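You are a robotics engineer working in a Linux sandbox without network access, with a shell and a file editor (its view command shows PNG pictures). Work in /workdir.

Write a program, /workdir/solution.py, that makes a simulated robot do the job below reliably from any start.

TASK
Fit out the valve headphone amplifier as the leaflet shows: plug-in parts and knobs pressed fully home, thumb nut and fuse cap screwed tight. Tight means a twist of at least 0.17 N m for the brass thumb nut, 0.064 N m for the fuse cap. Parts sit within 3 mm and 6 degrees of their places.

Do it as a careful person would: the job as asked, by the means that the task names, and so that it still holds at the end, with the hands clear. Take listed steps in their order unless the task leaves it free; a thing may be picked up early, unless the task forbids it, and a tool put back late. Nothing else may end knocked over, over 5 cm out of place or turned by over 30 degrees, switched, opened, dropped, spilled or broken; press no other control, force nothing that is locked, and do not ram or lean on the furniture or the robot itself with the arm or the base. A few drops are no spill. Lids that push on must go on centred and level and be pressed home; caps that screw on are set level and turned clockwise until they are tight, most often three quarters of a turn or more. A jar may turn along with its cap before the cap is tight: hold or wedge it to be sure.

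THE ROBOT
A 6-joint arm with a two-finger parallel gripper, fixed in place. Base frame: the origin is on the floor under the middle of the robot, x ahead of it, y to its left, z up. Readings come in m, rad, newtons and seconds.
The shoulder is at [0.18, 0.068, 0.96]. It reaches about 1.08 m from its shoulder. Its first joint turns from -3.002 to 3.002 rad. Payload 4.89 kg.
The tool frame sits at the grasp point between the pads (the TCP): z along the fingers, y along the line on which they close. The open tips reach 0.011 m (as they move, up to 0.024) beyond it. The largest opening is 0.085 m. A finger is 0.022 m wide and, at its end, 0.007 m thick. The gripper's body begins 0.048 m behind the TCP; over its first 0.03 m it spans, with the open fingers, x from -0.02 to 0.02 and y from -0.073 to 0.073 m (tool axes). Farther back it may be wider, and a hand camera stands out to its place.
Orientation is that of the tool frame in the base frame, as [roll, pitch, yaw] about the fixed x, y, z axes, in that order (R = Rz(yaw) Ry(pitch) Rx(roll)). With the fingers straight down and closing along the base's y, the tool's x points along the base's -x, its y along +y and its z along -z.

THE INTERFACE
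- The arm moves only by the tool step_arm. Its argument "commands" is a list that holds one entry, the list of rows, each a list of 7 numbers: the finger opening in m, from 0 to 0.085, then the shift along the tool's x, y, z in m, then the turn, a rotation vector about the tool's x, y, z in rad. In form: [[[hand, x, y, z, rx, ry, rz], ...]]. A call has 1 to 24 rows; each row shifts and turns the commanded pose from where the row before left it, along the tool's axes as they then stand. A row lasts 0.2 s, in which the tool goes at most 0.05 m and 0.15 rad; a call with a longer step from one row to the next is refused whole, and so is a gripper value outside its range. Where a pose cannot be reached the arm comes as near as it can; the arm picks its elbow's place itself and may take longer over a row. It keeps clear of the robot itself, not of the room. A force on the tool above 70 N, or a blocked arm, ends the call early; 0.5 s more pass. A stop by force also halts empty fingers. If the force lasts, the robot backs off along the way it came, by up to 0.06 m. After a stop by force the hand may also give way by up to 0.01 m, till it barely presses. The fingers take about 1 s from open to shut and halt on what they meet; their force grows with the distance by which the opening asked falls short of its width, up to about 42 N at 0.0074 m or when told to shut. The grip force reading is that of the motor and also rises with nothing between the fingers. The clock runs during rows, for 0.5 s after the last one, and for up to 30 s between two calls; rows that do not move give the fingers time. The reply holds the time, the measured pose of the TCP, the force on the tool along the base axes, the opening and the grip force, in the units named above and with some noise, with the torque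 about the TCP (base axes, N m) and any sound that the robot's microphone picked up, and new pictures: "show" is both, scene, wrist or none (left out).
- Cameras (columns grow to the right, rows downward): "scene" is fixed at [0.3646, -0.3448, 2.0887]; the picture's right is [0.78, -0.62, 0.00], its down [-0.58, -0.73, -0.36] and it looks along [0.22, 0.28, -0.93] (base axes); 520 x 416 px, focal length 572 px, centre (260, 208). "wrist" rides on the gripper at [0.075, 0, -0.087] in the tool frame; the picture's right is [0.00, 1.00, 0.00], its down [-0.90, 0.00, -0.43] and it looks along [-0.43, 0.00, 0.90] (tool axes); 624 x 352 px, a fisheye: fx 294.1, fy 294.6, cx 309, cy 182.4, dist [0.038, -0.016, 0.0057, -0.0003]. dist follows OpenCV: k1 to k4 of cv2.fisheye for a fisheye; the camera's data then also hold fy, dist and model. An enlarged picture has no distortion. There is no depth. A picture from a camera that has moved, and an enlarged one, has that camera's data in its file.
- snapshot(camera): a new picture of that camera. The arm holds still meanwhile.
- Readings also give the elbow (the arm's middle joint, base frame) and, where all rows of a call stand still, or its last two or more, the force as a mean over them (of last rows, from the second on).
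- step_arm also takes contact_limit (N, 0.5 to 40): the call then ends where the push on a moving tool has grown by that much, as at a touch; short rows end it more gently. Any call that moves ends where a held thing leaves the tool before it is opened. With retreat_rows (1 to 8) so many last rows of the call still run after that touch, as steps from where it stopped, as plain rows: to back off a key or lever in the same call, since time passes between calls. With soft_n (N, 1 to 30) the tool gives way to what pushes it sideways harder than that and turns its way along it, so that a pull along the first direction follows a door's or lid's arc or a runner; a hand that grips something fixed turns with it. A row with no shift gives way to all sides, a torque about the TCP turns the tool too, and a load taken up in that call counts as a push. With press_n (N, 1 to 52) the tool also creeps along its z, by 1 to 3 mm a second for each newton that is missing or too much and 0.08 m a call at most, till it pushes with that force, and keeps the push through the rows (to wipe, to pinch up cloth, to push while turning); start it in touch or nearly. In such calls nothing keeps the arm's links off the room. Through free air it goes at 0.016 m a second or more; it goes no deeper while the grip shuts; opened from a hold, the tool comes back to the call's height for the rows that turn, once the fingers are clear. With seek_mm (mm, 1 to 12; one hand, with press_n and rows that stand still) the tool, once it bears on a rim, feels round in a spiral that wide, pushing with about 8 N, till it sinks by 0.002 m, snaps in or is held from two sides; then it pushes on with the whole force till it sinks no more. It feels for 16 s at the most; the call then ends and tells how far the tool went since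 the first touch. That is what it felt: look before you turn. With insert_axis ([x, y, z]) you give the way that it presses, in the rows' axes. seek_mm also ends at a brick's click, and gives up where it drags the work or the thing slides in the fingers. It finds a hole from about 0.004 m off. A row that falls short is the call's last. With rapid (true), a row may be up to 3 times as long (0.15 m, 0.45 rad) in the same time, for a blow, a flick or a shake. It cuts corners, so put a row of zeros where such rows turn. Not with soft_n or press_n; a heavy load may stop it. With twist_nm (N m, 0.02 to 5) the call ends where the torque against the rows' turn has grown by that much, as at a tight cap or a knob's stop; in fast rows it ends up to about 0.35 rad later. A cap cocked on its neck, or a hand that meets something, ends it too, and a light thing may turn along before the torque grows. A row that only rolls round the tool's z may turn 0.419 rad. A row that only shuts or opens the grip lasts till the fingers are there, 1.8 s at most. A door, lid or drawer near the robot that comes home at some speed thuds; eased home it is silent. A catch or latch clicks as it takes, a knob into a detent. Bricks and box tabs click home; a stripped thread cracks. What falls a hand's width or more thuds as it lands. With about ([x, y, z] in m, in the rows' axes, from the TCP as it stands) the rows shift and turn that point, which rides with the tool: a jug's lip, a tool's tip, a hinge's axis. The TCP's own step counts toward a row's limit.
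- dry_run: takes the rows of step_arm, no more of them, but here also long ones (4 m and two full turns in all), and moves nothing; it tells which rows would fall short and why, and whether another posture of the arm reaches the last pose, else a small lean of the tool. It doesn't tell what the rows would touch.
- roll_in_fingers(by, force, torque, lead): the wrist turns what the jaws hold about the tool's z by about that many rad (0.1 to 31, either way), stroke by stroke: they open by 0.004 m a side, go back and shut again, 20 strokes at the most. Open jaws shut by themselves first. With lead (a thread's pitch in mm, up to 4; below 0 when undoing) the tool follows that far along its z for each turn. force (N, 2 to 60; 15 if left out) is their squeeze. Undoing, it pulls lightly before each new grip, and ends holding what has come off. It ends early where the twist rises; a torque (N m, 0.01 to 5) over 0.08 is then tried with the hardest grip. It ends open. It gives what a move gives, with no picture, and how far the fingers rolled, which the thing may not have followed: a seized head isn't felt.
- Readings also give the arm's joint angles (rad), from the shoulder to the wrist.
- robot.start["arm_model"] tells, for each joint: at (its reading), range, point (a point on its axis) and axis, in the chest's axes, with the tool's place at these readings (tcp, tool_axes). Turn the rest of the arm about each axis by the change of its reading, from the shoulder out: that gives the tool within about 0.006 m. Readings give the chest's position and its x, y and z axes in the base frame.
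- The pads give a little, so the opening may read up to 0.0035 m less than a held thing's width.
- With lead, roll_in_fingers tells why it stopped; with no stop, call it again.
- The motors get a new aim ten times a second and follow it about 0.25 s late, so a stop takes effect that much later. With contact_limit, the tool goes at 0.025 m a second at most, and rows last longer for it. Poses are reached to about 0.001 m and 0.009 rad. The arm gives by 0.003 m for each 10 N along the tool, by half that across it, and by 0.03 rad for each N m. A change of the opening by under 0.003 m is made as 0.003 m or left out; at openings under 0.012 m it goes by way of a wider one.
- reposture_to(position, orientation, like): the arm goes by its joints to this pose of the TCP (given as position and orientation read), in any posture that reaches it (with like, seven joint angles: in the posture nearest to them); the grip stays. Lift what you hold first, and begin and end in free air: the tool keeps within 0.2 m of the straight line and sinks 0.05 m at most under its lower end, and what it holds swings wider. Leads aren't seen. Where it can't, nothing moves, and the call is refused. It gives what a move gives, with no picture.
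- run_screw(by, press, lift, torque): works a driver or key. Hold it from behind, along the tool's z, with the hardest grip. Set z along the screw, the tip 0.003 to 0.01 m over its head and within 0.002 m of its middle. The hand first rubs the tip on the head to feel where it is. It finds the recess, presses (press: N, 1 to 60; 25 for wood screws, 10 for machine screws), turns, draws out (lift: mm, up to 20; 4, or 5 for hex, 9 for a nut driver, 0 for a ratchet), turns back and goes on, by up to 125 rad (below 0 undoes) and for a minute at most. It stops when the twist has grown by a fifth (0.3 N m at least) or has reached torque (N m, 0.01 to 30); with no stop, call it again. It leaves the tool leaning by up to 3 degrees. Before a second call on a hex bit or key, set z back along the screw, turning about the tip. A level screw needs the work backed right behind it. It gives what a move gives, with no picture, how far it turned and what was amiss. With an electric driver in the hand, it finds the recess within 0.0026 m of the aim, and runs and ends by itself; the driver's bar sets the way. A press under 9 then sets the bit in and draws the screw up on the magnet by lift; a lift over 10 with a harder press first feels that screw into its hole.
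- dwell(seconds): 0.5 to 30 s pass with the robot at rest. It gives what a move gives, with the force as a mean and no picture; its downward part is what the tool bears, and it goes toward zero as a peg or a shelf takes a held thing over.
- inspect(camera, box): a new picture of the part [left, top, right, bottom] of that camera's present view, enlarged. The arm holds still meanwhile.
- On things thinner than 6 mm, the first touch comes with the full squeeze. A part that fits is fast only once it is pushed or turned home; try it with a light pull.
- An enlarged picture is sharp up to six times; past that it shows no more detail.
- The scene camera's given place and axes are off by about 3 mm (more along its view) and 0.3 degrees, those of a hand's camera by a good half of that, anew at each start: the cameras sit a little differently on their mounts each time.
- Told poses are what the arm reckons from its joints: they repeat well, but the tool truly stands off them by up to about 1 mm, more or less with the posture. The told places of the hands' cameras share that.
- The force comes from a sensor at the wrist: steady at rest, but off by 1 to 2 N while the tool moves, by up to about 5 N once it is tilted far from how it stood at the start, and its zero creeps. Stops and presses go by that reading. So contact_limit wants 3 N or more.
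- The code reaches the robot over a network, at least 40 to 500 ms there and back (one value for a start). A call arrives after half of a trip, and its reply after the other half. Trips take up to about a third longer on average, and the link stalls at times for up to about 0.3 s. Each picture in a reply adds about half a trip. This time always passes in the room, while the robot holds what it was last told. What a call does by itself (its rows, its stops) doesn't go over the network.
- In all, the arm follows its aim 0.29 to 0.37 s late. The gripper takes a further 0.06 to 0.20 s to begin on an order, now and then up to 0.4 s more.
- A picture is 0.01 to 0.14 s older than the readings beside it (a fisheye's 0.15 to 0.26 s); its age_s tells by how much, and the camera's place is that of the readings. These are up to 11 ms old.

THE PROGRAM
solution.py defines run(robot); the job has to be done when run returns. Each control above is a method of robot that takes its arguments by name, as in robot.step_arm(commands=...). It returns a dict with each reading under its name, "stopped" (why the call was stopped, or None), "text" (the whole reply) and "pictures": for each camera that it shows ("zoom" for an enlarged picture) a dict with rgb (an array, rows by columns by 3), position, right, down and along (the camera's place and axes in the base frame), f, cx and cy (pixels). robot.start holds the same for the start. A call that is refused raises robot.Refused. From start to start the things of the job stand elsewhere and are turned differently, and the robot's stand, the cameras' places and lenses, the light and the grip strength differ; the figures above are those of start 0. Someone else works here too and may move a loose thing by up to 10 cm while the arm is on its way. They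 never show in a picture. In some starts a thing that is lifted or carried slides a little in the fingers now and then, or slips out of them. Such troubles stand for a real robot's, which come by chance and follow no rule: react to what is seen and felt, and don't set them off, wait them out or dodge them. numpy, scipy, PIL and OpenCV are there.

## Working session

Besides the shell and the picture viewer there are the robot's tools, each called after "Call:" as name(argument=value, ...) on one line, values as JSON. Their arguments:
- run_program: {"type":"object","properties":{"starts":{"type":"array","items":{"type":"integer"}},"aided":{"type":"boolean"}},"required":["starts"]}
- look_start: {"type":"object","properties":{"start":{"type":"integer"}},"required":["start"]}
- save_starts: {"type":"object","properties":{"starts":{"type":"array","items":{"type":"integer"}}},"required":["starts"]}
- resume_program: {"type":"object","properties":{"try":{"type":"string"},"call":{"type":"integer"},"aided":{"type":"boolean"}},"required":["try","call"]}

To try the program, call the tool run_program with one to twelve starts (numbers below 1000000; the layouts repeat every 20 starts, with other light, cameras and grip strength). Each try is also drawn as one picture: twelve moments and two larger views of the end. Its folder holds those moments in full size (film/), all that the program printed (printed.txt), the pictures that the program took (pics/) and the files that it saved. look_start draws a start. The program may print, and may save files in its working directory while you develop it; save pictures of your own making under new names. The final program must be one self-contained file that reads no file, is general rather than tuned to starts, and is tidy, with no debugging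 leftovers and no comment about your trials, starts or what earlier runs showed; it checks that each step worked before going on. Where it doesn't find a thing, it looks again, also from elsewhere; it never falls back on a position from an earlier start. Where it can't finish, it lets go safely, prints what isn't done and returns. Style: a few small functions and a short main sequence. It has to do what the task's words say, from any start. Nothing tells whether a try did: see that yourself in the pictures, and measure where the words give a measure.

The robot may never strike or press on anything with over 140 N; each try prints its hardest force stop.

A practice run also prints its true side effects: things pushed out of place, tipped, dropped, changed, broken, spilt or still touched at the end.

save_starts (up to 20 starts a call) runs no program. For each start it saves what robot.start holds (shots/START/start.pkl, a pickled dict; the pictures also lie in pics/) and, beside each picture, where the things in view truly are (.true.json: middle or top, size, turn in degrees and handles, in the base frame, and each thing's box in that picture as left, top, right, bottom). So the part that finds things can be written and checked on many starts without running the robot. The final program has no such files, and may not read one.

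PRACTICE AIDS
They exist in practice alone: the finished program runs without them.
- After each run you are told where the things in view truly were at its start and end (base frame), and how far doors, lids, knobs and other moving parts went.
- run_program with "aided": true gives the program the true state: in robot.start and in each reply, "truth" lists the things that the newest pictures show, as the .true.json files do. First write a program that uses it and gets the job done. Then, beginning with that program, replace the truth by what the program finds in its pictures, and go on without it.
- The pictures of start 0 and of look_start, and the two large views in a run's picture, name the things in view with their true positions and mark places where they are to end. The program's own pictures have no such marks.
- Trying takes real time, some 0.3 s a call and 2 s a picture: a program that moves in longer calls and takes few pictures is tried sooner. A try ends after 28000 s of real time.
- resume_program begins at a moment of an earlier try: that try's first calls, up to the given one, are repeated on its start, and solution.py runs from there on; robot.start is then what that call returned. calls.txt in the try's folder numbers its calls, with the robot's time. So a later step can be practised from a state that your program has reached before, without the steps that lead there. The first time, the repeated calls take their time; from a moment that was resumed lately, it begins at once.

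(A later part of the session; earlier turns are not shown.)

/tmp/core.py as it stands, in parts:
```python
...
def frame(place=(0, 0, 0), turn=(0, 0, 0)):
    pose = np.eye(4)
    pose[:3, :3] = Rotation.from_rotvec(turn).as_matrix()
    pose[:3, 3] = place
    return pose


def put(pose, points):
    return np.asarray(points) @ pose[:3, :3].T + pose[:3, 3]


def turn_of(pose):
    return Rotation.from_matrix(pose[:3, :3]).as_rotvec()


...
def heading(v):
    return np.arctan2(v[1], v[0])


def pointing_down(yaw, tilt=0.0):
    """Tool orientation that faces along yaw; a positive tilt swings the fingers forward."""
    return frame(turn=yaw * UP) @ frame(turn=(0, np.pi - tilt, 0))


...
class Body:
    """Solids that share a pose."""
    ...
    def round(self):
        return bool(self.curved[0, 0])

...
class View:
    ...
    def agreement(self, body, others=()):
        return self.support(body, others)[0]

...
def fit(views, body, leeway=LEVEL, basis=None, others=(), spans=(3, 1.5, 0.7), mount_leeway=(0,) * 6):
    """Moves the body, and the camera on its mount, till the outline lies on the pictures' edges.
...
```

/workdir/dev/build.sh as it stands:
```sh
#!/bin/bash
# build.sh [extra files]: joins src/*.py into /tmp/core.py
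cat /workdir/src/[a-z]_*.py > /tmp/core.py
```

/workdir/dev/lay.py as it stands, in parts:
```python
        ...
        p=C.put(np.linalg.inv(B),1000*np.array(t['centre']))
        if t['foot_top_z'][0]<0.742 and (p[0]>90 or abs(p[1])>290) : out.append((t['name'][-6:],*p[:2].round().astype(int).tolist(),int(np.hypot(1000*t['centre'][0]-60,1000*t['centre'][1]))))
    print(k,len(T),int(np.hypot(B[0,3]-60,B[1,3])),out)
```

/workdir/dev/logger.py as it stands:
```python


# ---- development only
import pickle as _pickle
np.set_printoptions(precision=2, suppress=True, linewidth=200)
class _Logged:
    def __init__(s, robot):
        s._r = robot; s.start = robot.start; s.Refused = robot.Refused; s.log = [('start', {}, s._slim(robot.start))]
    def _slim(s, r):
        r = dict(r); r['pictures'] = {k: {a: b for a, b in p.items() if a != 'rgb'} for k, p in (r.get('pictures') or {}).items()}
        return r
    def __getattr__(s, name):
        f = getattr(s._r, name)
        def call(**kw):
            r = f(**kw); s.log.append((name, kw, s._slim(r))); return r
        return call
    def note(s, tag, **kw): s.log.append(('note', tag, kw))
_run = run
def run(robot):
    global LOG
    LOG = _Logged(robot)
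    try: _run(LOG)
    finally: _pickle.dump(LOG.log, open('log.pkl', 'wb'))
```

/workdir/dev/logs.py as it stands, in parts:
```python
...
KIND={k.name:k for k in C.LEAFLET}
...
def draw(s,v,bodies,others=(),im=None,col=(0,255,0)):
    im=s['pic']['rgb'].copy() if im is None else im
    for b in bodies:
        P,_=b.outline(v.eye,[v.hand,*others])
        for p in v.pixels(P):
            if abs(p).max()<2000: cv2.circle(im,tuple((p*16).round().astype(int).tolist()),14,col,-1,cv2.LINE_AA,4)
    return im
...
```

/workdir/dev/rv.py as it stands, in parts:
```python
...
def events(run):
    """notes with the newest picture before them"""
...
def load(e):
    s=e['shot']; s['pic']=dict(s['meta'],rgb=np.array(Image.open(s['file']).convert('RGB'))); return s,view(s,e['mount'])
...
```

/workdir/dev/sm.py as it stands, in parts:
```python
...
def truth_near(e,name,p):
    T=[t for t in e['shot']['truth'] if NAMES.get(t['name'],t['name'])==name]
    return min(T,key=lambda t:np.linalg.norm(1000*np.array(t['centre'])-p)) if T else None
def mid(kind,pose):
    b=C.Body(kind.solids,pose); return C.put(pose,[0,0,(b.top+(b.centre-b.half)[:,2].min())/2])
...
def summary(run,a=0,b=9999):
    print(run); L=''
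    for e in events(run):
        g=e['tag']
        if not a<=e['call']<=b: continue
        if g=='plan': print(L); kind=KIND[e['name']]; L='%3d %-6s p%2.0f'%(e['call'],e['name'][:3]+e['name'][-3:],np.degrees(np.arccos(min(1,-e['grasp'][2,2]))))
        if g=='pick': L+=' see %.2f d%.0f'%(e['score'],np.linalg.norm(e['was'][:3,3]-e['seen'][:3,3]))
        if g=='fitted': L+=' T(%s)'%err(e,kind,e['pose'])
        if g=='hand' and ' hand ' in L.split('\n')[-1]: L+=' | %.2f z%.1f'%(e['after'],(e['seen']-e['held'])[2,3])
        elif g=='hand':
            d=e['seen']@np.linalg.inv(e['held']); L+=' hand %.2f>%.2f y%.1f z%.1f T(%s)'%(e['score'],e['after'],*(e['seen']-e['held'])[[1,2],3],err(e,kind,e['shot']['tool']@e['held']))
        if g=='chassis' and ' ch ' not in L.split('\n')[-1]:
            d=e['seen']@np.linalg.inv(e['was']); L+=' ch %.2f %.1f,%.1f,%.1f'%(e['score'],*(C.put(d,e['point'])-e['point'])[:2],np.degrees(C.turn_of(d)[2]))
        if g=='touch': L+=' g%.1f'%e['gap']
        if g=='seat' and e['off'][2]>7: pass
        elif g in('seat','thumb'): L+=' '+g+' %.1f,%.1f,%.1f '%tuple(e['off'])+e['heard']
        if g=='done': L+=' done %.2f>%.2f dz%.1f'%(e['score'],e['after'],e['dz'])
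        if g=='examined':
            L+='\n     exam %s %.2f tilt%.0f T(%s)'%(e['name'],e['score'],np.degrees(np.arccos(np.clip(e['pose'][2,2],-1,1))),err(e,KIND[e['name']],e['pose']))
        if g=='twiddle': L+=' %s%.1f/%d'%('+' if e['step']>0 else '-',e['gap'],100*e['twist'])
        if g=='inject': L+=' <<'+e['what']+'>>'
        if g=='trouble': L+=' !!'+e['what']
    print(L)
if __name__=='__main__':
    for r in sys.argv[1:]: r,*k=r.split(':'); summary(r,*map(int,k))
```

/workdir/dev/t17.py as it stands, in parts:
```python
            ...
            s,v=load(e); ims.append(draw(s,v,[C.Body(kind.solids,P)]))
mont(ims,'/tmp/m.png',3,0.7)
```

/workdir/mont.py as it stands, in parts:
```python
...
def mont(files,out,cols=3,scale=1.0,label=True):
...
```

Call:
run_program(starts=[113,115,117,119,111], aided=true)

```text
start 113: the program ran to its end; ended at 606 s after 303 calls; force stops 0; side effects: none; picture: runs/018_start113/film.png
truly, at the start (base frame, m): amplifier chassis middle [0.585, 0.508, 0.797], turned -41.0 degrees; valve screen middle [0.37, 0.424, 0.778], turned 89.0 degrees; valve screen middle [0.558, 0.824, 0.778], turned -44.0 degrees; transformer cover middle [0.28, 0.528, 0.766], turned 10.0 degrees; fuse middle [0.357, 0.555, 0.778], turned -45.0 degrees; large valve middle [0.481, 0.679, 0.815], turned -45.0 degrees; small valve middle [0.438, 0.636, 0.796], turned -45.0 degrees; capacitor middle [0.409, 0.603, 0.786], turned -14.0 degrees; control knob middle [0.506, 0.334, 0.749], turned 42.0 degrees; large valve middle [0.785, 0.375, 0.815], turned -45.0 degrees; small valve middle [0.742, 0.332, 0.796], turned -45.0 degrees; capacitor middle [0.701, 0.291, 0.791], turned -45.0 degrees; control knob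 middle [0.681, 0.341, 0.749], turned 125.0 degrees; brass thumb nut middle [0.394, 0.481, 0.747], turned 86.0 degrees; fuse cap middle [0.393, 0.349, 0.752], turned -59.0 degrees; jack adapter middle [0.661, 0.251, 0.77], turned -45.0 degrees
truly, at the end (base frame, m): amplifier chassis middle [0.585, 0.508, 0.797], turned -41.0 degrees; valve screen middle [0.37, 0.424, 0.778], turned 89.0 degrees; valve screen middle [0.558, 0.824, 0.778], turned -44.0 degrees; transformer cover middle [0.618, 0.546, 0.816], turned 49.0 degrees; fuse middle [0.357, 0.555, 0.778], turned -45.0 degrees; large valve middle [0.546, 0.615, 0.846], turned -41.0 degrees; small valve middle [0.499, 0.573, 0.828], turned -131.0 degrees; capacitor middle [0.623, 0.472, 0.822], turned -41.0 degrees; control knob middle [0.498, 0.502, 0.803], turned 91.0 degrees; large valve middle [0.697, 0.483, 0.846], turned -41.0 degrees; small valve middle [0.661, 0.431, 0.828], turned -131.0 degrees; capacitor middle [0.545, 0.541, 0.822], turned -41.0 degrees; control knob middle [0.591, 0.421, 0.803], turned -171.0 degrees; brass thumb nut middle [0.394, 0.481, 0.747], turned 86.0 degrees; fuse cap middle [0.393, 0.349, 0.752], turned -59.0 degrees; jack adapter middle [0.543, 0.46, 0.818], turned -25.0 degrees

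start 115: the program ran to its end; ended at 811 s after 377 calls; force stops 0; side effects: none; picture: runs/018_start115/film.png
truly, at the start (base frame, m): amplifier chassis middle [0.712, 0.135, 0.797], turned -88.0 degrees; valve screen middle [0.565, 0.195, 0.778], turned 79.0 degrees; valve screen middle [0.512, 0.314, 0.778], turned 42.0 degrees; transformer cover middle [0.513, 0.432, 0.766], turned -140.0 degrees; fuse middle [0.595, 0.39, 0.778], turned -90.0 degrees; large valve middle [0.77, 0.39, 0.815], turned -90.0 degrees; small valve middle [0.71, 0.39, 0.796], turned -90.0 degrees; capacitor middle [0.652, 0.379, 0.786], turned 91.0 degrees; control knob middle [0.692, 0.312, 0.749], turned -170.0 degrees; large valve middle [0.77, -0.04, 0.815], turned -90.0 degrees; small valve middle [0.71, -0.04, 0.796], turned -90.0 degrees; capacitor middle [0.652, -0.04, 0.791], turned -90.0 degrees; control knob middle [0.519, 0.018, 0.749], turned -167.0 degrees; brass thumb nut middle [0.568, 0.262, 0.747], turned 100.0 degrees; fuse cap middle [0.565, 0.144, 0.752], turned -49.0 degrees; jack adapter middle [0.595, -0.04, 0.77], turned -90.0 degrees
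truly, at the end (base frame, m): amplifier chassis middle [0.712, 0.135, 0.797], turned -88.0 degrees; valve screen middle [0.565, 0.195, 0.778], turned 79.0 degrees; valve screen middle [0.512, 0.314, 0.778], turned 42.0 degrees; transformer cover middle [0.763, 0.136, 0.816], turned -178.0 degrees; fuse middle [0.595, 0.39, 0.778], turned -90.0 degrees; large valve middle [0.77, 0.037, 0.846], turned -88.0 degrees; small valve middle [0.701, 0.242, 0.828], turned 2.0 degrees; capacitor middle [0.712, 0.082, 0.823], turned -88.0 degrees; control knob middle [0.652, 0.071, 0.803], turned -79.0 degrees; large valve middle [0.764, 0.236, 0.846], turned -88.0 degrees; small valve middle [0.708, 0.027, 0.828], turned -178.0 degrees; capacitor middle [0.709, 0.187, 0.822], turned -88.0 degrees; control knob middle [0.648, 0.195, 0.803], turned -120.0 degrees; brass thumb nut middle [0.568, 0.262, 0.747], turned 100.0 degrees; fuse cap middle [0.565, 0.144, 0.752], turned -49.0 degrees; jack adapter middle [0.648, 0.133, 0.818], turned -88.0 degrees

start 117: the program ran to its end; ended at 587 s after 310 calls; force stops 0; side effects: none; picture: runs/018_start117/film.png
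truly, at the start (base frame, m): amplifier chassis middle [0.479, -0.528, 0.797], turned -140.0 degrees; valve screen middle [0.655, -0.251, 0.778], turned 69.0 degrees; valve screen middle [0.463, -0.328, 0.778], turned 158.0 degrees; transformer cover middle [0.347, -0.439, 0.766], turned 122.0 degrees; large valve middle [0.679, -0.41, 0.815], turned -135.0 degrees; small valve middle [0.636, -0.368, 0.796], turned -135.0 degrees; capacitor middle [0.595, -0.327, 0.791], turned -135.0 degrees; control knob middle [0.207, -0.509, 0.749], turned 141.0 degrees; large valve middle [0.375, -0.714, 0.815], turned -135.0 degrees; small valve middle [0.332, -0.672, 0.796], turned -135.0 degrees; capacitor middle [0.298, -0.624, 0.786], turned -8.0 degrees; control knob middle [0.261, -0.454, 0.749], turned 105.0 degrees; brass thumb nut middle [0.465, -0.219, 0.747], turned -14.0 degrees; fuse cap middle [0.283, -0.529, 0.752], turned -104.0 degrees; jack adapter middle [0.251, -0.59, 0.77], turned -135.0 degrees; fir tree middle [0.156, -0.658, 0.772], turned -135.0 degrees
truly, at the end (base frame, m): amplifier chassis middle [0.479, -0.528, 0.797], turned -140.0 degrees; valve screen middle [0.655, -0.251, 0.778], turned 69.0 degrees; valve screen middle [0.463, -0.328, 0.778], turned 158.0 degrees; transformer cover middle [0.511, -0.566, 0.816], turned 131.0 degrees; fuse middle [0.555, -0.286, 0.778], turned -135.0 degrees; large valve middle [0.591, -0.505, 0.846], turned -140.0 degrees; small valve middle [0.556, -0.452, 0.828], turned 130.0 degrees; capacitor middle [0.517, -0.493, 0.822], turned -140.0 degrees; control knob middle [0.392, -0.521, 0.803], turned 136.0 degrees; large valve middle [0.439, -0.635, 0.846], turned -140.0 degrees; small valve middle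 [0.392, -0.592, 0.828], turned 130.0 degrees; capacitor middle [0.438, -0.561, 0.822], turned -140.0 degrees; control knob middle [0.486, -0.441, 0.803], turned 176.0 degrees; brass thumb nut middle [0.465, -0.219, 0.747], turned -14.0 degrees; fuse cap middle [0.283, -0.529, 0.752], turned -104.0 degrees; jack adapter middle [0.438, -0.48, 0.818], turned -110.0 degrees

start 119: the program ran to its end; ended at 458 s after 239 calls; force stops 0; side effects: none; picture: runs/018_start119/film.png
truly, at the start (base frame, m): amplifier chassis middle [0.773, -0.058, 0.797], turned -85.0 degrees; valve screen middle [0.574, -0.157, 0.778], turned -53.0 degrees; valve screen middle [0.721, 0.229, 0.778], turned -139.0 degrees; transformer cover middle [0.547, 0.033, 0.766], turned -84.0 degrees; fuse middle [0.645, 0.14, 0.778], turned -90.0 degrees; large valve middle [0.82, 0.14, 0.815], turned -90.0 degrees; small valve middle [0.76, 0.14, 0.796], turned -90.0 degrees; capacitor middle [0.702, 0.14, 0.791], turned -90.0 degrees; control knob middle [0.55, -0.272, 0.749], turned -157.0 degrees; large valve middle [0.82, -0.29, 0.815], turned -90.0 degrees; small valve middle [0.76, -0.29, 0.796], turned -90.0 degrees; capacitor middle [0.702, -0.29, 0.791], turned -90.0 degrees; control knob middle [0.832, -0.393, 0.749], turned -63.0 degrees; brass thumb nut middle [0.623, -0.086, 0.747], turned 2.0 degrees; fuse cap middle [0.571, -0.089, 0.752], turned -135.0 degrees; jack adapter middle [0.645, -0.29, 0.77], turned -90.0 degrees
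truly, at the end (base frame, m): amplifier chassis middle [0.773, -0.058, 0.797], turned -85.0 degrees; valve screen middle [0.574, -0.157, 0.778], turned -53.0 degrees; valve screen middle [0.721, 0.229, 0.778], turned -139.0 degrees; transformer cover middle [0.823, -0.054, 0.816], turned -85.0 degrees; fuse middle [0.645, 0.14, 0.778], turned -90.0 degrees; large valve middle [0.82, 0.046, 0.846], turned -85.0 degrees; small valve middle [0.757, 0.049, 0.828], turned -175.0 degrees; capacitor middle [0.776, -0.11, 0.822], turned -85.0 degrees; control knob middle [0.707, -0.001, 0.803], turned -107.0 degrees; large valve middle [0.837, -0.153, 0.846], turned -85.0 degrees; small valve middle [0.775, -0.166, 0.828], turned -175.0 degrees; capacitor middle [0.767, -0.006, 0.822], turned -85.0 degrees; control knob middle [0.717, -0.125, 0.803], turned 17.0 degrees; brass thumb nut middle [0.623, -0.086, 0.747], turned 2.0 degrees; fuse cap middle [0.571, -0.089, 0.752], turned -135.0 degrees; jack adapter middle [0.71, -0.063, 0.818], turned -55.0 degrees

start 111: the program ran to its end; ended at 674 s after 337 calls; force stops 0; side effects: none; picture: runs/018_start111/film.png
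truly, at the start (base frame, m): amplifier chassis middle [0.516, -0.565, 0.797], turned -127.0 degrees; valve screen middle [0.351, -0.526, 0.778], turned 121.0 degrees; valve screen middle [0.275, -0.479, 0.778], turned 71.0 degrees; transformer cover middle [0.758, -0.347, 0.766], turned -55.0 degrees; large valve middle [0.714, -0.445, 0.815], turned -135.0 degrees; small valve middle [0.672, -0.403, 0.796], turned -135.0 degrees; capacitor middle [0.615, -0.357, 0.786], turned 158.0 degrees; control knob middle [0.687, -0.481, 0.749], turned 138.0 degrees; large valve middle [0.41, -0.75, 0.815], turned -135.0 degrees; small valve middle [0.368, -0.707, 0.796], turned -135.0 degrees; capacitor middle [0.327, -0.666, 0.791], turned -135.0 degrees; control knob middle [0.304, -0.57, 0.749], turned 174.0 degrees; brass thumb nut middle [0.489, -0.392, 0.747], turned 52.0 degrees; fuse cap middle [0.371, -0.781, 0.752], turned 56.0 degrees; jack adapter middle [0.286, -0.626, 0.77], turned -135.0 degrees; rotor hub middle [0.103, -0.693, 0.76], turned -135.0 degrees
truly, at the end (base frame, m): amplifier chassis middle [0.517, -0.565, 0.797], turned -127.0 degrees; valve screen middle [0.351, -0.526, 0.778], turned 121.0 degrees; valve screen middle [0.275, -0.479, 0.778], turned 71.0 degrees; transformer cover middle [0.556, -0.595, 0.816], turned -127.0 degrees; fuse middle [0.59, -0.322, 0.778], turned -135.0 degrees; large valve middle [0.62, -0.518, 0.846], turned -127.0 degrees; small valve middle [0.574, -0.474, 0.828], turned 143.0 degrees; capacitor middle [0.484, -0.606, 0.822], turned -127.0 degrees; control knob middle [0.43, -0.578, 0.803], turned -124.0 degrees; large valve middle [0.501, -0.678, 0.846], turned -127.0 degrees; small valve middle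 [0.446, -0.647, 0.828], turned 143.0 degrees; capacitor middle [0.546, -0.522, 0.822], turned -127.0 degrees; control knob middle [0.504, -0.478, 0.803], turned -103.0 degrees; brass thumb nut middle [0.489, -0.392, 0.747], turned 52.0 degrees; fuse cap middle [0.371, -0.781, 0.752], turned 56.0 degrees; jack adapter middle [0.465, -0.527, 0.818], turned -126.0 degrees
```

```bash
cd /workdir/dev; python3 sm.py 018_start111 018_start113 018_start115 018_start117 018_start119 2>&1 | grep -E "^018|<<|!!|\||exam|kno|jac" | sed -E 's/ see [0-9.]+ d[0-9]+//; s/ \| [0-9.]+ z[-0-9.]+/ |/g; s/ g([0-9.]+) g/ \1>/g; s/ T\([^)]*\)//; s/ hand [^ ]+ y[^ ]+//; s/ ch [^ ]+ [^ ]+//; s/(( [-+][0-9.]+\/[-0-9]+){3})( [-+][0-9.]+\/[-0-9]+)+(( [-+][0-9.]+\/[-0-9]+){4})/\1 ..\4/g' | cut -c1-420
```

```text
018_start111
     exam capacitor 0.02 tilt89
     exam capacitor 0.72 tilt89
 49 captor p 0 <<twist -10.9>> z-0.6 T(0,-0,0/0) 11.9>11.7 +11.7/-6 -11.6/-5 -11.5/-6 .. -11.0/-11 -10.9/-10 -10.8/-9 -8.3/-9 seat -0.1,-0.1,0.2 snap done 0.87>0.91 dz0.9
 78 captor p52 <<twist -10.5>> z-0.8 T(-1,-1,0/1) 12.1>12.0 +12.0/-6 -12.0/0 -11.9/1 .. -11.8/1 -11.8/4 -11.8/-1 -8.5/-8 seat -2.2,1.1,-0.0 snap done 0.95>0.95 dz-0.4
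109 smalve p 0 <<twist 16.0>> z-0.7 T(-0,0,-0/0) 11.7>11.6 +11.6/0 +11.6/-2 +11.6/-3 .. +11.5/-4 +11.5/-2 +11.5/-2 +6.6/-6 seat -0.3,-0.2,0.2 snap done 0.86>0.87 dz0.3
139 smalve p 0 <<twist -4.0>> z-0.5 T(-0,1,-0/1) 10.7>10.6 +10.6/-13 -10.6/-10 -9.6/-8 -6.7/-9 seat -0.2,-0.5,0.1 snap done 0.86>0.86 dz0.3
161 larlve p 0 <<twist -13.6>> z-0.1 T(-1,0,-1/0) 13.1>13.1 +13.1/-3 +13.1/-3 +13.1/-5 .. -13.0/1 -13.0/4 -13.0/-3 -13.0/3 | 14.3>14.2 -14.2/1 -14.2/1 -14.2/3 .. -14.2/4 -14.2/1 -12.2/-14 -7.4/-9 seat 0.4,-0.4,1.0 snap done 0.80>0.80 dz1.3
229 larlve p 0 <<twist -8.3>> z-0.1 T(-0,1,0/0) 13.2>13.2 +13.2/0 +13.1/-2 +13.2/-2 .. -13.2/3 -13.2/-2 -10.7/-13 -6.3/-21 seat 0.4,-0.6,-0.1 snap done 0.81>0.83 dz0.7
267 knonob p 0 z-0.6 T(-0,-0,-0/0) 1.6>1.4 seat -0.2,0.3,1.6  thumb 0.1,-0.0,0.4 snap done 0.88>0.89 dz-0.6
291 knonob p 7 z-0.2 T(-1,0,0/1) 9.2>0.8 seat 0.1,-0.3,1.0  thumb -0.0,-0.4,0.6 snap done 0.88>0.91 dz-0.2
316 jacter p 0 z-0.1 T(-0,0,-0/0) 27.0>12.2 seat -0.0,-1.0,-4.4 snap done 0.76>0.93 dz-0.2
018_start113
     exam capacitor 0.66 tilt92
 42 captor p 0 <<twist 9.3>> z-0.6 T(0,-0,-0/0) 11.6>11.5 +11.5/8 +11.3/9 +11.2/13 +11.2/12 +10.9/13 +7.1/16 seat -0.1,0.0,0.7 snap done 0.90>0.90 dz0.4
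 66 captor p60 <<twist -2.0>> z-2.5 T(-0,-1,1/2) 12.2>12.2 +12.2/0 +10.6/-20 -10.5/-4 -9.3/-6 -6.6/-5 seat -0.1,-0.9,-0.1 snap done 0.92>0.92 dz0.4
 90 smalve p 0 <<twist -29.5>> z-0.4 T(-1,0,-0/0) 11.5>11.5 +11.5/1 +11.5/-3 +11.5/0 .. -11.2/3 -11.2/1 -11.2/0 -11.2/0 | 11.2>11.2 -11.2/0 -11.2/3 -11.2/2 .. -10.0/-10 -10.0/-11 -7.6/-5 -5.1/6 seat 0.3,0.1,-0.1 snap done 0.83>0.84 dz0.3
169 smalve p 0 <<twist 0.0>> z-1.1 T(-0,-0,-1/0) 10.2>6.1 seat -0.1,0.3,1.1 snap done 0.84>0.86 dz0.7
188 larlve p 0 <<twist 4.2>> z1.0 T(-2,-1,-0/0) 11.7>11.7 +11.7/-3 +11.7/-3 +11.7/-4 +7.4/-6 seat 1.0,0.7,-1.1 snap done 0.81>0.78 dz-0.6
210 larlve p 0 <<twist -4.6>> z-0.1 T(-1,0,-1/0) 11.8>11.7 +11.7/-14 -11.6/-11 -11.3/-17 -11.3/-14 -9.6/-9 -5.7/0 seat -0.0,0.4,0.1 snap done 0.78>0.81 dz1.1
234 knonob p 0 z-0.7 T(-0,-0,-0/0) 11.9>1.5 seat 0.2,-0.4,1.7  thumb -0.0,0.2,-0.8 snap done 0.79>0.90 dz-1.0
258 knonob p 0 z-0.5 T(-1,-0,-0/0) 1.7>1.5 seat -0.1,-0.3,1.6  thumb -0.4,-0.2,-0.7 snap done 0.84>0.84 dz-0.6
282 jacter p 0 z-0.6 T(-0,0,-0/0) 28.2>12.9 seat 1.2,0.2,-5.5 snap done 0.89>0.93 dz0.0
018_start115
     exam capacitor 0.60 tilt90
 42 captor p 0 <<twist -2.3>> z-0.6 T(0,-0,-0/0) 10.7>7.0 seat 0.1,0.2,0.8 snap done 0.92>0.92 dz0.3
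 61 captor p52 <<twist 6.3>> z0.1 T(1,1,-1/4) 13.1>13.1 +13.1/5 +13.1/5 +13.2/0 .. -13.0/-2 -13.1/4 -13.1/5 +13.1/4 | 13.1>13.0 -13.0/1 -12.8/3 -12.8/5 .. +13.0/-6 -13.0/-2 -13.0/-3 -13.0/-4 | 12.5>105.1 seat 2.2,-3.9,2.7  thumb -0.0,1.1,0.4 snap done 0.61>0.78 dz-6.7
168 smalve p 0 <<twist 6.6>> z-0.6 T(-0,-1,-0/0) 10.6>10.6 +10.6/6 +10.4/3 +10.4/10 +6.6/12 seat -0.0,0.4,0.1 snap done 0.82>0.85 dz0.6
190 smalve p 0 <<twist 1.5>> z-0.3 T(-0,0,0/0) 10.4>8.2 +8.2/5 +5.3/4 seat 0.3,-0.4,0.2 snap done 0.82>0.86 dz1.5
210 larlve p 0 <<twist 5.0>> z1.1 T(0,-1,-3/0) 13.1>13.0 +13.0/15 +12.7/11 +12.8/17 +7.9/14 seat 0.6,0.1,1.2 snap done 0.79>0.82 dz0.9
232 larlve p 0 <<twist -23.2>> z-1.9 T(-0,-1,0/1) 14.6>14.6 +14.6/-1 +14.6/-3 +14.6/-3 .. -14.3/1 -14.3/1 -14.3/1 -14.3/1 | 14.5>14.5 -14.5/-3 -14.5/-1 -14.5/0 .. -14.5/-1 -14.3/0 -10.0/-10 -7.6/21 seat 0.2,0.1,1.2 snap done 0.82>0.83 dz0.3
308 knonob p 0 z0.1 T(-0,-1,-1/0) 1.1>0.9 seat 0.5,0.6,1.0  thumb 0.1,-0.2,-0.2 snap done 0.90>0.88 dz0.4
332 knonob p 7 z-0.3 T(-1,-1,-0/0) 1.1>0.8 seat 0.5,0.1,1.1  thumb 0.6,0.0,-0.5 snap done 0.89>0.89 dz-0.1
356 jacter p 0 z0.2 T(0,-1,-1/0) 17.2>11.0 seat 1.5,-0.2,-6.1 snap done 0.84>0.90 dz0.9
018_start117
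     exam capacitor 0.77 tilt89
 42 captor p 0 <<twist -10.9>> z-0.4 T(0,-0,-1/0) 11.4>11.3 +11.3/-6 -11.3/-4 -11.2/-4 .. -10.7/-10 -10.6/-11 -10.4/-9 -6.9/-13 seat 0.4,-0.1,0.5 snap done 0.92>0.92 dz0.4
 71 captor p52 <<twist 8.1>> z0.7 T(1,-0,-2/1) 12.5>12.0 +12.0/10 +11.9/15 +12.0/12 +11.7/16 +6.4/16 seat 0.4,-1.9,-1.2 snap done 0.95>0.95 dz-0.4
 94 smalve p 0 <<twist 8.9>> z-0.7 T(0,-0,-1/0) 10.9>10.8 +10.8/12 +10.8/4 +10.4/11 +10.5/12 +9.9/7 +5.6/5 seat 0.3,-0.8,0.3 snap done 0.82>0.86 dz0.8
118 smalve p 0 <<twist -9.1>> z-0.6 T(-0,-1,-1/0) 10.7>10.5 +10.5/-10 -10.4/-6 -10.4/-8 .. -9.9/-14 -9.9/-10 -9.1/-6 -5.2/-8 seat 0.2,-0.3,-0.2 snap done 0.85>0.86 dz0.4
145 larlve p 0 <<twist -24.6>> z0.2 T(0,-0,-0/0) 12.6>12.6 +12.6/-1 +12.6/-2 +12.6/-2 .. -12.7/3 -12.7/1 -12.7/3 -12.7/-1 | 12.4>12.4 -12.4/-1 -12.4/0 -12.6/0 .. -12.7/2 -12.6/0 -12.6/0 -5.7/5 seat 0.4,0.0,-0.9 snap done 0.83>0.83 dz1.2
221 larlve p 0 <<twist 2.0>> z0.2 T(0,0,0/0) 11.0>11.0 +11.0/17 +6.2/16 seat 0.4,-0.4,-0.4 snap done 0.82>0.83 dz0.1
241 knonob p 0 z-0.8 T(1,-1,-0/0) 1.7>1.5 seat -0.2,0.0,1.6  thumb -0.3,-0.6,-1.6 snap done 0.91>0.90 dz0.5
265 knonob p 0 z-0.6 T(-0,-1,0/0) 11.5>1.4 seat 0.3,-0.1,1.6  thumb -0.4,0.1,-1.6 snap done 0.90>0.90 dz0.0
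289 jacter p 0 z0.1 T(-0,-1,-1/0) 18.3>10.9 seat 0.7,-1.9,-7.7 snap done 0.72>0.93 dz1.3
018_start119
 35 captor p 0 <<twist 5.4>> z-0.1 T(-0,1,-0/0) 10.9>10.7 +10.7/13 +10.5/11 +8.4/8 seat 0.7,-0.5,0.0 snap done 0.91>0.92 dz1.1
 56 captor p 0 <<twist -0.0>> z-0.6 T(-0,0,0/0) 10.4>4.8 seat 0.2,-0.4,0.4 snap done 0.93>0.93 dz0.7
 75 smalve p 0 <<twist -3.6>> z-0.8 T(-0,1,-1/0) 10.9>10.8 +10.8/-12 -10.8/-9 -8.9/-6 -7.1/-9 seat 0.7,-0.3,0.8 snap done 0.77>0.86 dz1.0
 97 smalve p 0 <<twist -8.5>> z-0.5 T(-0,2,-0/0) 10.5>10.5 +10.5/-7 -10.5/-5 -10.5/-4 .. -10.3/-12 -10.3/-10 -10.0/-7 -6.6/-8 seat 0.6,-0.4,0.0 snap done 0.79>0.82 dz0.9
124 larlve p 0 <<twist -1.3>> z0.0 T(-0,0,-1/0) 11.1>9.3 +9.3/-12 -6.1/-13 seat 0.2,0.3,-0.4 snap done 0.81>0.82 dz1.1
144 larlve p 0 <<twist 20.0>> z0.2 T(-0,1,-0/0) 12.4>12.4 +12.4/0 +12.4/-1 +12.4/-3 .. +12.5/-5 +12.5/-4 +12.5/-4 +8.0/-11 seat 0.6,0.5,-0.6 snap done 0.83>0.84 dz-0.3
177 knonob p 0 z-1.0 T(-0,0,0/0) 10.7>0.5 seat -0.3,0.0,0.6 snap done 0.87>0.89 dz-0.6
194 knonob p 7 z-1.1 T(1,0,-0/0) 2.3>2.0 seat -0.2,-0.3,2.2  thumb 0.6,-0.1,-1.4 snap done 0.84>0.87 dz-0.4
218 jacter p 0 z-0.4 T(-1,0,-0/0) 17.5>11.0 seat 1.2,-0.4,-6.3 snap done 0.90>0.94 dz0.8
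```

```bash
cd /workdir/dev; cat > t22.py <<'E'
from rv import *
from sm import truth_near,mid
ims=[]
for r in sorted(glob.glob('../runs/01[568]*/log.pkl')):
    r=r.split('/')[2]; n=0
    for e in events(r):
        g=e['tag']
        if g=='plan': kind=KIND[e['name']]; grasp=e['grasp']; n=0
        if g=='fitted' and kind.name=='capacitor' and -grasp[2,2]<0.9:
            pk=e['pose']; t=truth_near(e,kind.name,mid(kind,pk)); pt=(np.degrees(np.arccos(pk[2,2])).round(1),t['foot_top_z'],t['tilt'])
        if g=='hand' and kind.name=='capacitor' and -grasp[2,2]<0.9:
            n+=1
            if n>1: continue
            T=e['shot']['tool']; P=T@e['held']; t=truth_near(e,kind.name,mid(kind,P))
            s,v=load(e); b=C.Body(kind.solids,P,kind)
            basis=C.frame(T[:3,3])@C.pointing_down(C.heading(T[:3,1])-np.pi/2)
            f=C.fit([v],b,(3,1,5,0,0.1,0),basis,spans=(3,2,1,0.6))
            D=np.linalg.inv(basis); 
            def rel(p): return (D[:3,:3]@p).round(1)
            print(r,e['call'],pt,'true d',rel(1000*np.array(t['centre'])-mid(kind,P)),t['tilt'],'fit d',rel(mid(kind,f.pose)-mid(kind,P)),'tip',rel(C.put(f.pose,[0,0,-12])-C.put(P,[0,0,-12])),'pitch %.1f'%np.degrees(C.turn_of(D@f.pose@np.linalg.inv(P)@basis)[1]),'%.2f>%.2f'%(v.agreement(b),v.agreement(f)))
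            if r in('018_start115','018_start111','018_start113'): ims.append(draw(s,v,[f],im=draw(s,v,[b],col=(255,0,0))))
        if g=='seat' and kind.name=='capacitor' and -grasp[2,2]<0.9 and e['off'][2]<4: print('      seat off',rel(e['off']))
mont(ims,'/tmp/m.png',3,0.8)
E
python3 t22.py; python3 rv.py 018_start115 61 72 | cut -c1-170
```

```text
015_start51 144 (np.float64(89.0), [0.774, 0.799], 90) true d [ 0.2 -0.3  1. ] 1 fit d [-0.1  0.5 -0.3] tip [-0.5  0.5 -0.3] pitch -0.8 0.79>0.90
      seat off [-0.6  0.2 -1.2]
015_start53 142 (np.float64(91.7), [0.774, 0.799], 90) true d [ 0.5 -0.4  0.6] 2 fit d [-0.   0.3 -0.4] tip [ 1.   0.3 -0.4] pitch 2.0 0.81>0.92
      seat off [ 0.1 -0.3  2.4]
015_start55 289 (np.float64(89.6), [0.772, 0.801], 90) true d [0.2 0.2 1.1] 0 fit d [ 0.1 -0.3  0.1] tip [-0.  -0.3  0.1] pitch -0.2 0.84>0.88
015_start55 375 (np.float64(89.4), [0.772, 0.801], 90) true d [0.1 0.9 0.8] 1 fit d [0.2 0.1 0.6] tip [0.1 0.1 0.6] pitch -0.3 0.87>0.88
      seat off [ 2.8 -2.4 -1.3]
015_start57 115 (np.float64(89.1), [0.774, 0.799], 90) true d [-1.2 -0.4  2. ] 1 fit d [-0.2 -0.   0. ] tip [-0.6 -0.   0. ] pitch -0.9 0.86>0.88
016_start111 121 (np.float64(89.0), [0.774, 0.799], 90) true d [-1.7  0.2  0.5] 1 fit d [-1.3 -0.3 -0.9] tip [-1.6 -0.3 -0.9] pitch -0.6 0.60>0.90
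      seat off [-0.1  0.2 -0.8]
016_start113 121 (np.float64(91.3), [0.774, 0.799], 90) true d [ 0.6 -0.2  0. ] 2 fit d [ 0.3 -0.  -0.1] tip [ 1.2 -0.  -0.1] pitch 1.8 0.78>0.85
      seat off [0.7 0.3 2.7]
016_start115 121 (np.float64(89.9), [0.772, 0.801], 90) true d [-1.1 -0.2  0.6] 0 fit d [-0.2 -0.5 -0.1] tip [-0.2 -0.5 -0.1] pitch -0.0 0.82>0.89
      seat off [-0.   0.1 -1. ]
016_start117 121 (np.float64(88.9), [0.774, 0.799], 90) true d [1.  0.7 2.6] 2 fit d [ 1.1 -0.1  1.8] tip [ 0.7 -0.1  1.8] pitch -0.9 0.70>0.91
      seat off [-0.6  0.5  1.7]
018_start111 88 (np.float64(89.0), [0.774, 0.799], 90) true d [-1.3 -0.9 -0.3] 1 fit d [-1.2 -0.2 -1.4] tip [-1.5 -0.2 -1.4] pitch -0.6 0.76>0.89
      seat off [ 0.1 -2.5  0. ]
018_start113 76 (np.float64(91.6), [0.774, 0.799], 90) true d [-0.5 -0.7 -1.1] 2 fit d [0.2 0.1 2.4] tip [0.  0.1 2.4] pitch -0.3 0.62>0.79
      seat off [-0.5 -0.8  0.1]
018_start115 71 (np.float64(89.9), [0.772, 0.801], 90) true d [1.1 0.9 0.7] 4 fit d [1.6 0.1 0.1] tip [3.4 0.1 0.1] pitch 3.5 0.75>0.91
      seat off [-3.2  3.2 -2.7]
018_start117 80 (np.float64(88.8), [0.774, 0.799], 90) true d [1.  0.7 2.1] 1 fit d [0.2 0.1 1. ] tip [-0.4  0.1  1. ] pitch -1.2 0.84>0.90
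      seat off [-0.7  1.8  1.2]
61 inspect
    note done {'name': 'capacitor', 'score': 0.92, 'after': 0.92, 'dz': 0.28}
    note plan {'name': 'capacitor', 'cost': 123.54, 'final': True}
    note travel {'height': 850.0}
62 step 14 {} t 169.3 [619.4 378.2 858.6] F [1.4, 0.6, 1.6] w 37.3  
63 inspect
    note pick {'name': 'capacitor', 'score': 0.91}
    note fitted {}
64 step 2 {} t 171.4 [621.  378.3 832.1] F [1.3, 0.7, 1.8] w 37.3  
65 step 2 {'contact_limit': 6} t 173.8 [621.4 379.2 802.2] F [1.6, 0.6, 2.1] w 37.3  
66 step 3 {} t 176.0 [621.5 379.2 802.2] F [1.8, 0.7, 2.1] w 24.8  
67 step 4 {'contact_limit': 15} t 178.2 [621.4 379.3 828.3] F [1.1, 1.3, 1.2] w 24.8  
    note travel {'height': 925.0}
68 step 24 {} t 184.8 [705.   83.9 924.1] F [2.2, 1.7, -0.4] w 24.8  
69 step 5 {} t 186.7 [709.2  68.6 884.3] F [2.1, 1.3, -0.2] w 24.8  
    note inject {'what': 'twist 6.3'}
70 step 2 {} t 188.1 [706.8  68.6 883.7] F [2.4, 1.7, -0.4] w 24.8  
71 inspect
    note hand {'name': 'capacitor', 'score': 0.75, 'after': 0.76}
72 inspect
    note chassis {'score': 0.85, 'point': array([711.74,  83.26, 805.  ])}
```

View /tmp/m.png

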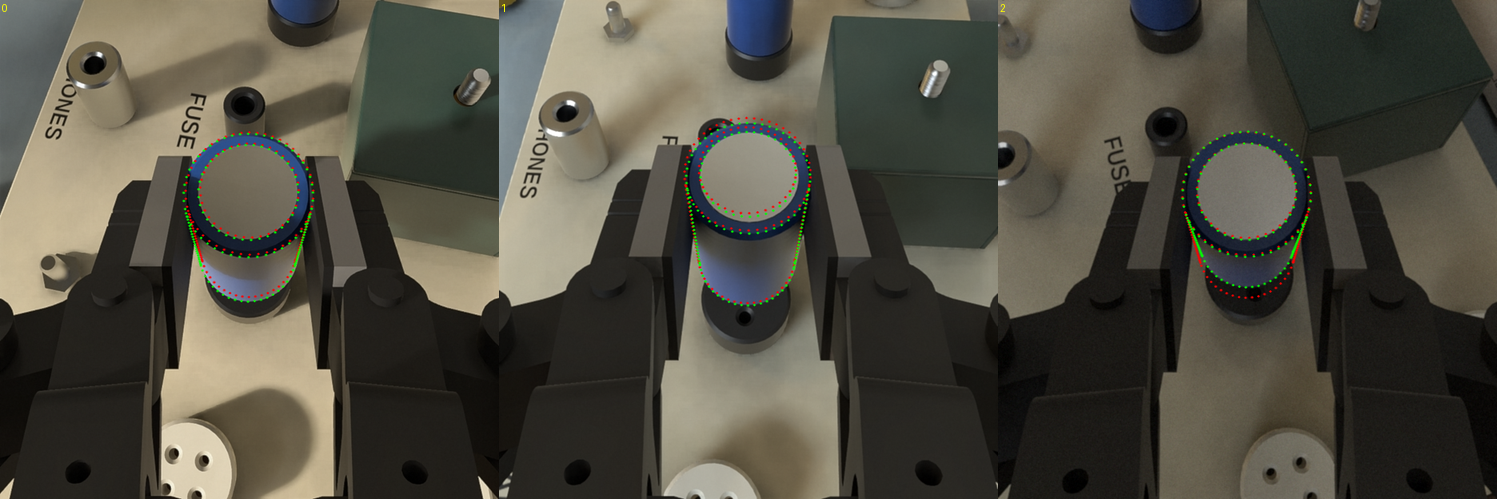

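```bash
cd /workdir/dev; cat > t23.py <<'E'
from rv import *
from sm import truth_near,mid
import collections
def one(r):
    cv2.setNumThreads(1); out=[]; n=0
    for e in events(r):
        g=e['tag']
        if g=='plan': kind=KIND[e['name']]; grasp=e['grasp']; n=0
        if g=='hand':
            n+=1
            if n>1: continue
            T=e['shot']['tool']; P=T@e['seen']; t=truth_near(e,kind.name,mid(kind,P))
            if t is None: continue
            s,v=load(e); b=C.Body(kind.solids,P,kind)
            basis=C.frame(T[:3,3])@C.pointing_down(C.heading(T[:3,1])-np.pi/2); D=np.linalg.inv(basis)
            b1=C.fit([v],b,(0,1,5,0,0,0),basis,spans=(1,0.6))
            f=C.fit([v],b1,(3,1,5,0,0.1,0),basis,spans=(3,2,1,0.6))
            rel=lambda p:(D[:3,:3]@p)
            tip=[0,0,b.bottom]
            out.append((kind.name,r[1:3]+r[9:],np.degrees(np.arccos(min(1,-T[2,2]))),v.agreement(f)-v.agreement(b1),rel(C.put(f.pose,tip)-C.put(P,tip))[0],np.degrees(C.turn_of(D@f.pose@np.linalg.inv(P)@basis)[1]),rel(1000*np.array(t['centre'])-mid(kind,P))[0],t['tilt']))
    return out
if __name__=='__main__':
    from multiprocessing import Pool
    runs=[r.split('/')[2] for r in sorted(glob.glob('../runs/01[568]*/log.pkl'))]
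    with Pool(2) as p: R=sum(p.map(one,runs),[])
    pickle.dump(R,open('/tmp/R.pkl','wb'))
    for k in KIND:
        v=[x for x in R if x[0]==k and x[2]<30]; a=np.array([x[3:] for x in v],float)
        print(k,len(v),'gain',np.percentile(a[:,0],[50,90,100]),'tip mean %.1f sd %.1f'%(a[:,1].mean(),a[:,1].std()),'pitch %.1f sd %.1f'%(a[:,2].mean(),a[:,2].std()),'true x %.1f sd %.1f'%(a[:,3].mean(),a[:,3].std()),'tilt max',a[:,4].max())
    for x in R:
        if x[3]>0.05 or x[2]>30: print(x[0],x[1],*['%.2f'%y for y in x[2:]])
E
time python3 t23.py
```

```text
transformer cover 21 gain [0.02 0.04 0.06] tip mean -0.1 sd 0.3 pitch 0.2 sd 0.6 true x 0.1 sd 0.7 tilt max 0.0
thumb nut 22 gain [0.   0.02 0.04] tip mean -0.2 sd 0.5 pitch 0.4 sd 1.1 true x -0.3 sd 1.0 tilt max 2.0
fuse 15 gain [0.   0.08 0.17] tip mean -4.2 sd 3.6 pitch 1.2 sd 3.0 true x 0.0 sd 0.5 tilt max 1.0
fuse cap 15 gain [0.06 0.08 0.09] tip mean -0.9 sd 0.3 pitch 1.9 sd 0.5 true x 0.3 sd 0.7 tilt max 2.0
capacitor 29 gain [0.01 0.01 0.02] tip mean -0.4 sd 0.2 pitch -0.5 sd 0.1 true x 0.0 sd 0.5 tilt max 1.0
small valve 49 gain [-0.    0.02  0.07] tip mean -0.1 sd 0.6 pitch 0.3 sd 1.1 true x 0.3 sd 0.9 tilt max 1.0
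valve screen 24 gain [-0.  0.  0.] tip mean 0.2 sd 0.4 pitch 0.1 sd 0.3 true x 0.1 sd 0.7 tilt max 1.0
large valve 40 gain [0.05 0.08 0.1 ] tip mean -0.1 sd 0.5 pitch 2.4 sd 0.5 true x 0.1 sd 1.0 tilt max 1.0
knob 34 gain [0.04 0.07 0.08] tip mean -0.1 sd 0.2 pitch 0.9 sd 0.3 true x 0.3 sd 0.6 tilt max 1.0
jack adapter 17 gain [0.03 0.05 0.05] tip mean -0.7 sd 0.3 pitch -1.2 sd 0.2 true x 0.2 sd 0.6 tilt max 0.0
capacitor 1551 51.91 0.01 -0.47 -0.81 0.24 1.00
jack adapter 1551 0.45 0.05 -0.53 -1.31 0.82 0.00
fuse cap 1553 0.61 0.06 -1.28 1.99 0.16 0.00
capacitor 1553 59.87 0.06 1.01 2.05 0.54 2.00
large valve 1553 0.23 0.07 -0.37 2.43 0.02 0.00
fuse cap 1555 0.56 0.07 -0.54 1.77 -0.15 0.00
capacitor 1555 52.03 0.00 -0.02 -0.17 0.17 0.00
capacitor 1555 51.80 0.01 0.09 -0.25 0.09 1.00
large valve 1555 0.58 0.08 -0.70 2.55 -0.55 1.00
large valve 1555 0.24 0.06 0.15 2.49 0.74 0.00
fuse cap 1557 0.54 0.06 -1.21 1.88 0.04 0.00
capacitor 1557 51.80 0.02 -0.59 -0.86 -1.16 1.00
large valve 1557 0.44 0.09 -0.06 2.51 0.61 1.00
large valve 1557 0.45 0.10 0.02 2.59 0.27 0.00
knob 1557 0.43 0.08 -0.63 1.23 -0.37 0.00
fuse cap 1566 0.33 0.07 -1.64 -0.08 -0.29 2.00
large valve 1566 0.30 0.08 -0.35 2.39 0.28 0.00
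fuse 1576 6.62 0.09 -9.93 -3.22 0.34 0.00
fuse cap 1576 0.24 0.09 -1.15 2.05 0.39 0.00
fuse 16106 6.31 0.06 -4.26 3.05 0.54 1.00
fuse cap 16106 0.15 0.06 -0.92 1.91 0.57 0.00
large valve 16106 0.24 0.08 -0.86 2.65 0.25 1.00
fuse cap 16110 0.17 0.07 -0.89 2.17 0.31 0.00
large valve 16110 0.18 0.06 -0.15 2.43 0.29 0.00
fuse cap 16111 0.30 0.06 -0.46 2.23 1.13 1.00
capacitor 16111 51.40 0.02 -0.54 -0.57 -0.57 1.00
large valve 16111 0.55 0.05 -0.28 2.60 0.64 0.00
fuse 16113 6.85 0.07 -9.60 -3.46 0.46 0.00
capacitor 16113 59.77 0.05 1.25 1.81 0.61 2.00
large valve 16113 0.34 0.08 -0.52 2.67 -0.14 0.00
knob 16113 0.40 0.05 -0.22 1.18 0.28 0.00
fuse cap 16115 0.39 0.05 -1.07 2.10 -0.31 0.00
capacitor 16115 51.68 0.00 0.03 -0.01 -0.88 0.00
small valve 16115 0.09 0.07 -2.17 3.58 -3.88 1.00
knob 16116 0.41 0.05 -0.21 0.84 0.54 0.00
fuse cap 16117 0.09 0.05 -0.89 1.95 -1.22 0.00
capacitor 16117 52.08 0.03 -0.63 -0.93 -0.25 2.00
large valve 16117 0.30 0.06 -0.40 2.65 -1.43 0.00
large valve 16117 0.31 0.10 -1.13 1.83 -3.02 1.00
fuse 16119 6.31 0.17 -9.94 -2.78 -0.18 1.00
fuse cap 16119 0.40 0.08 -0.55 1.98 1.38 0.00
large valve 16119 0.25 0.08 2.13 2.73 2.05 0.00
transformer cover 18111 0.02 0.06 0.13 0.63 0.32 0.00
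capacitor 18111 51.80 0.05 -0.90 -0.63 -0.67 1.00
large valve 18111 0.21 0.08 -0.16 2.58 1.01 0.00
large valve 18111 0.64 0.06 0.04 2.45 1.10 0.00
capacitor 18113 60.39 0.07 1.75 1.89 1.69 2.00
large valve 18113 0.24 0.06 1.38 2.56 2.40 0.00
large valve 18113 0.52 0.08 -0.49 2.83 0.61 0.00
knob 18113 0.19 0.07 -0.24 1.31 1.06 0.00
capacitor 18115 52.20 0.14 3.42 3.56 1.11 4.00
knob 18115 6.93 0.05 -0.19 1.12 0.70 0.00
capacitor 18117 51.97 0.01 -0.92 -1.18 0.41 1.00
large valve 18117 0.45 0.07 -0.41 2.93 -0.65 0.00
knob 18117 0.62 0.05 -0.22 1.43 -1.22 0.00
knob 18117 0.80 0.08 -0.18 1.36 -0.71 0.00
knob 18119 6.83 0.08 -0.53 0.97 -0.59 0.00
real	0m32.564s
user	0m58.874s
sys	0m0.927s
```

```bash
cd /workdir; ls; ls src dev; cat dev/mk.sh; wc -l src/*
```

```text
dev
mont.py
pics
runs
shots
solution.py
src
start0
dev:
ba.py
base.py
bench.py
build.sh
col.py
e1.py
e2.py
e3.py
e4.py
e5.py
e6.py
e7.py
exp_state.txt
exp_twist.py
fin.py
inj_twist.py
lay.py
logger.py
logs.py
meas.py
mem.py
mk.sh
prof.py
rv.py
side.py
sm.py
src_v1
src_v2
t1.py
t10.py
t11.py
t12.py
t13.py
t14.py
t15.py
t16.py
t17.py
t18.py
t19.py
t2.py
t20.py
t21.py
t22.py
t23.py
t3.py
t4.py
t5.py
t6.py
t7.py
t8.py
t9.py
yaw.py

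src:
a_geometry.py
b_vision.py
c_arm.py
d_things.py
e_bench.py
f_plan.py
g_work.py
#!/bin/bash
cd /workdir; dev/build.sh; cat src/[a-z]_*.py dev/logger.py "$@" > solution.py; python3 -c "import ast;ast.parse(open('solution.py').read())"; wc -l solution.py
  222 src/a_geometry.py
  180 src/b_vision.py
  130 src/c_arm.py
   97 src/d_things.py
  148 src/e_bench.py
   92 src/f_plan.py
  254 src/g_work.py
 1123 total
```

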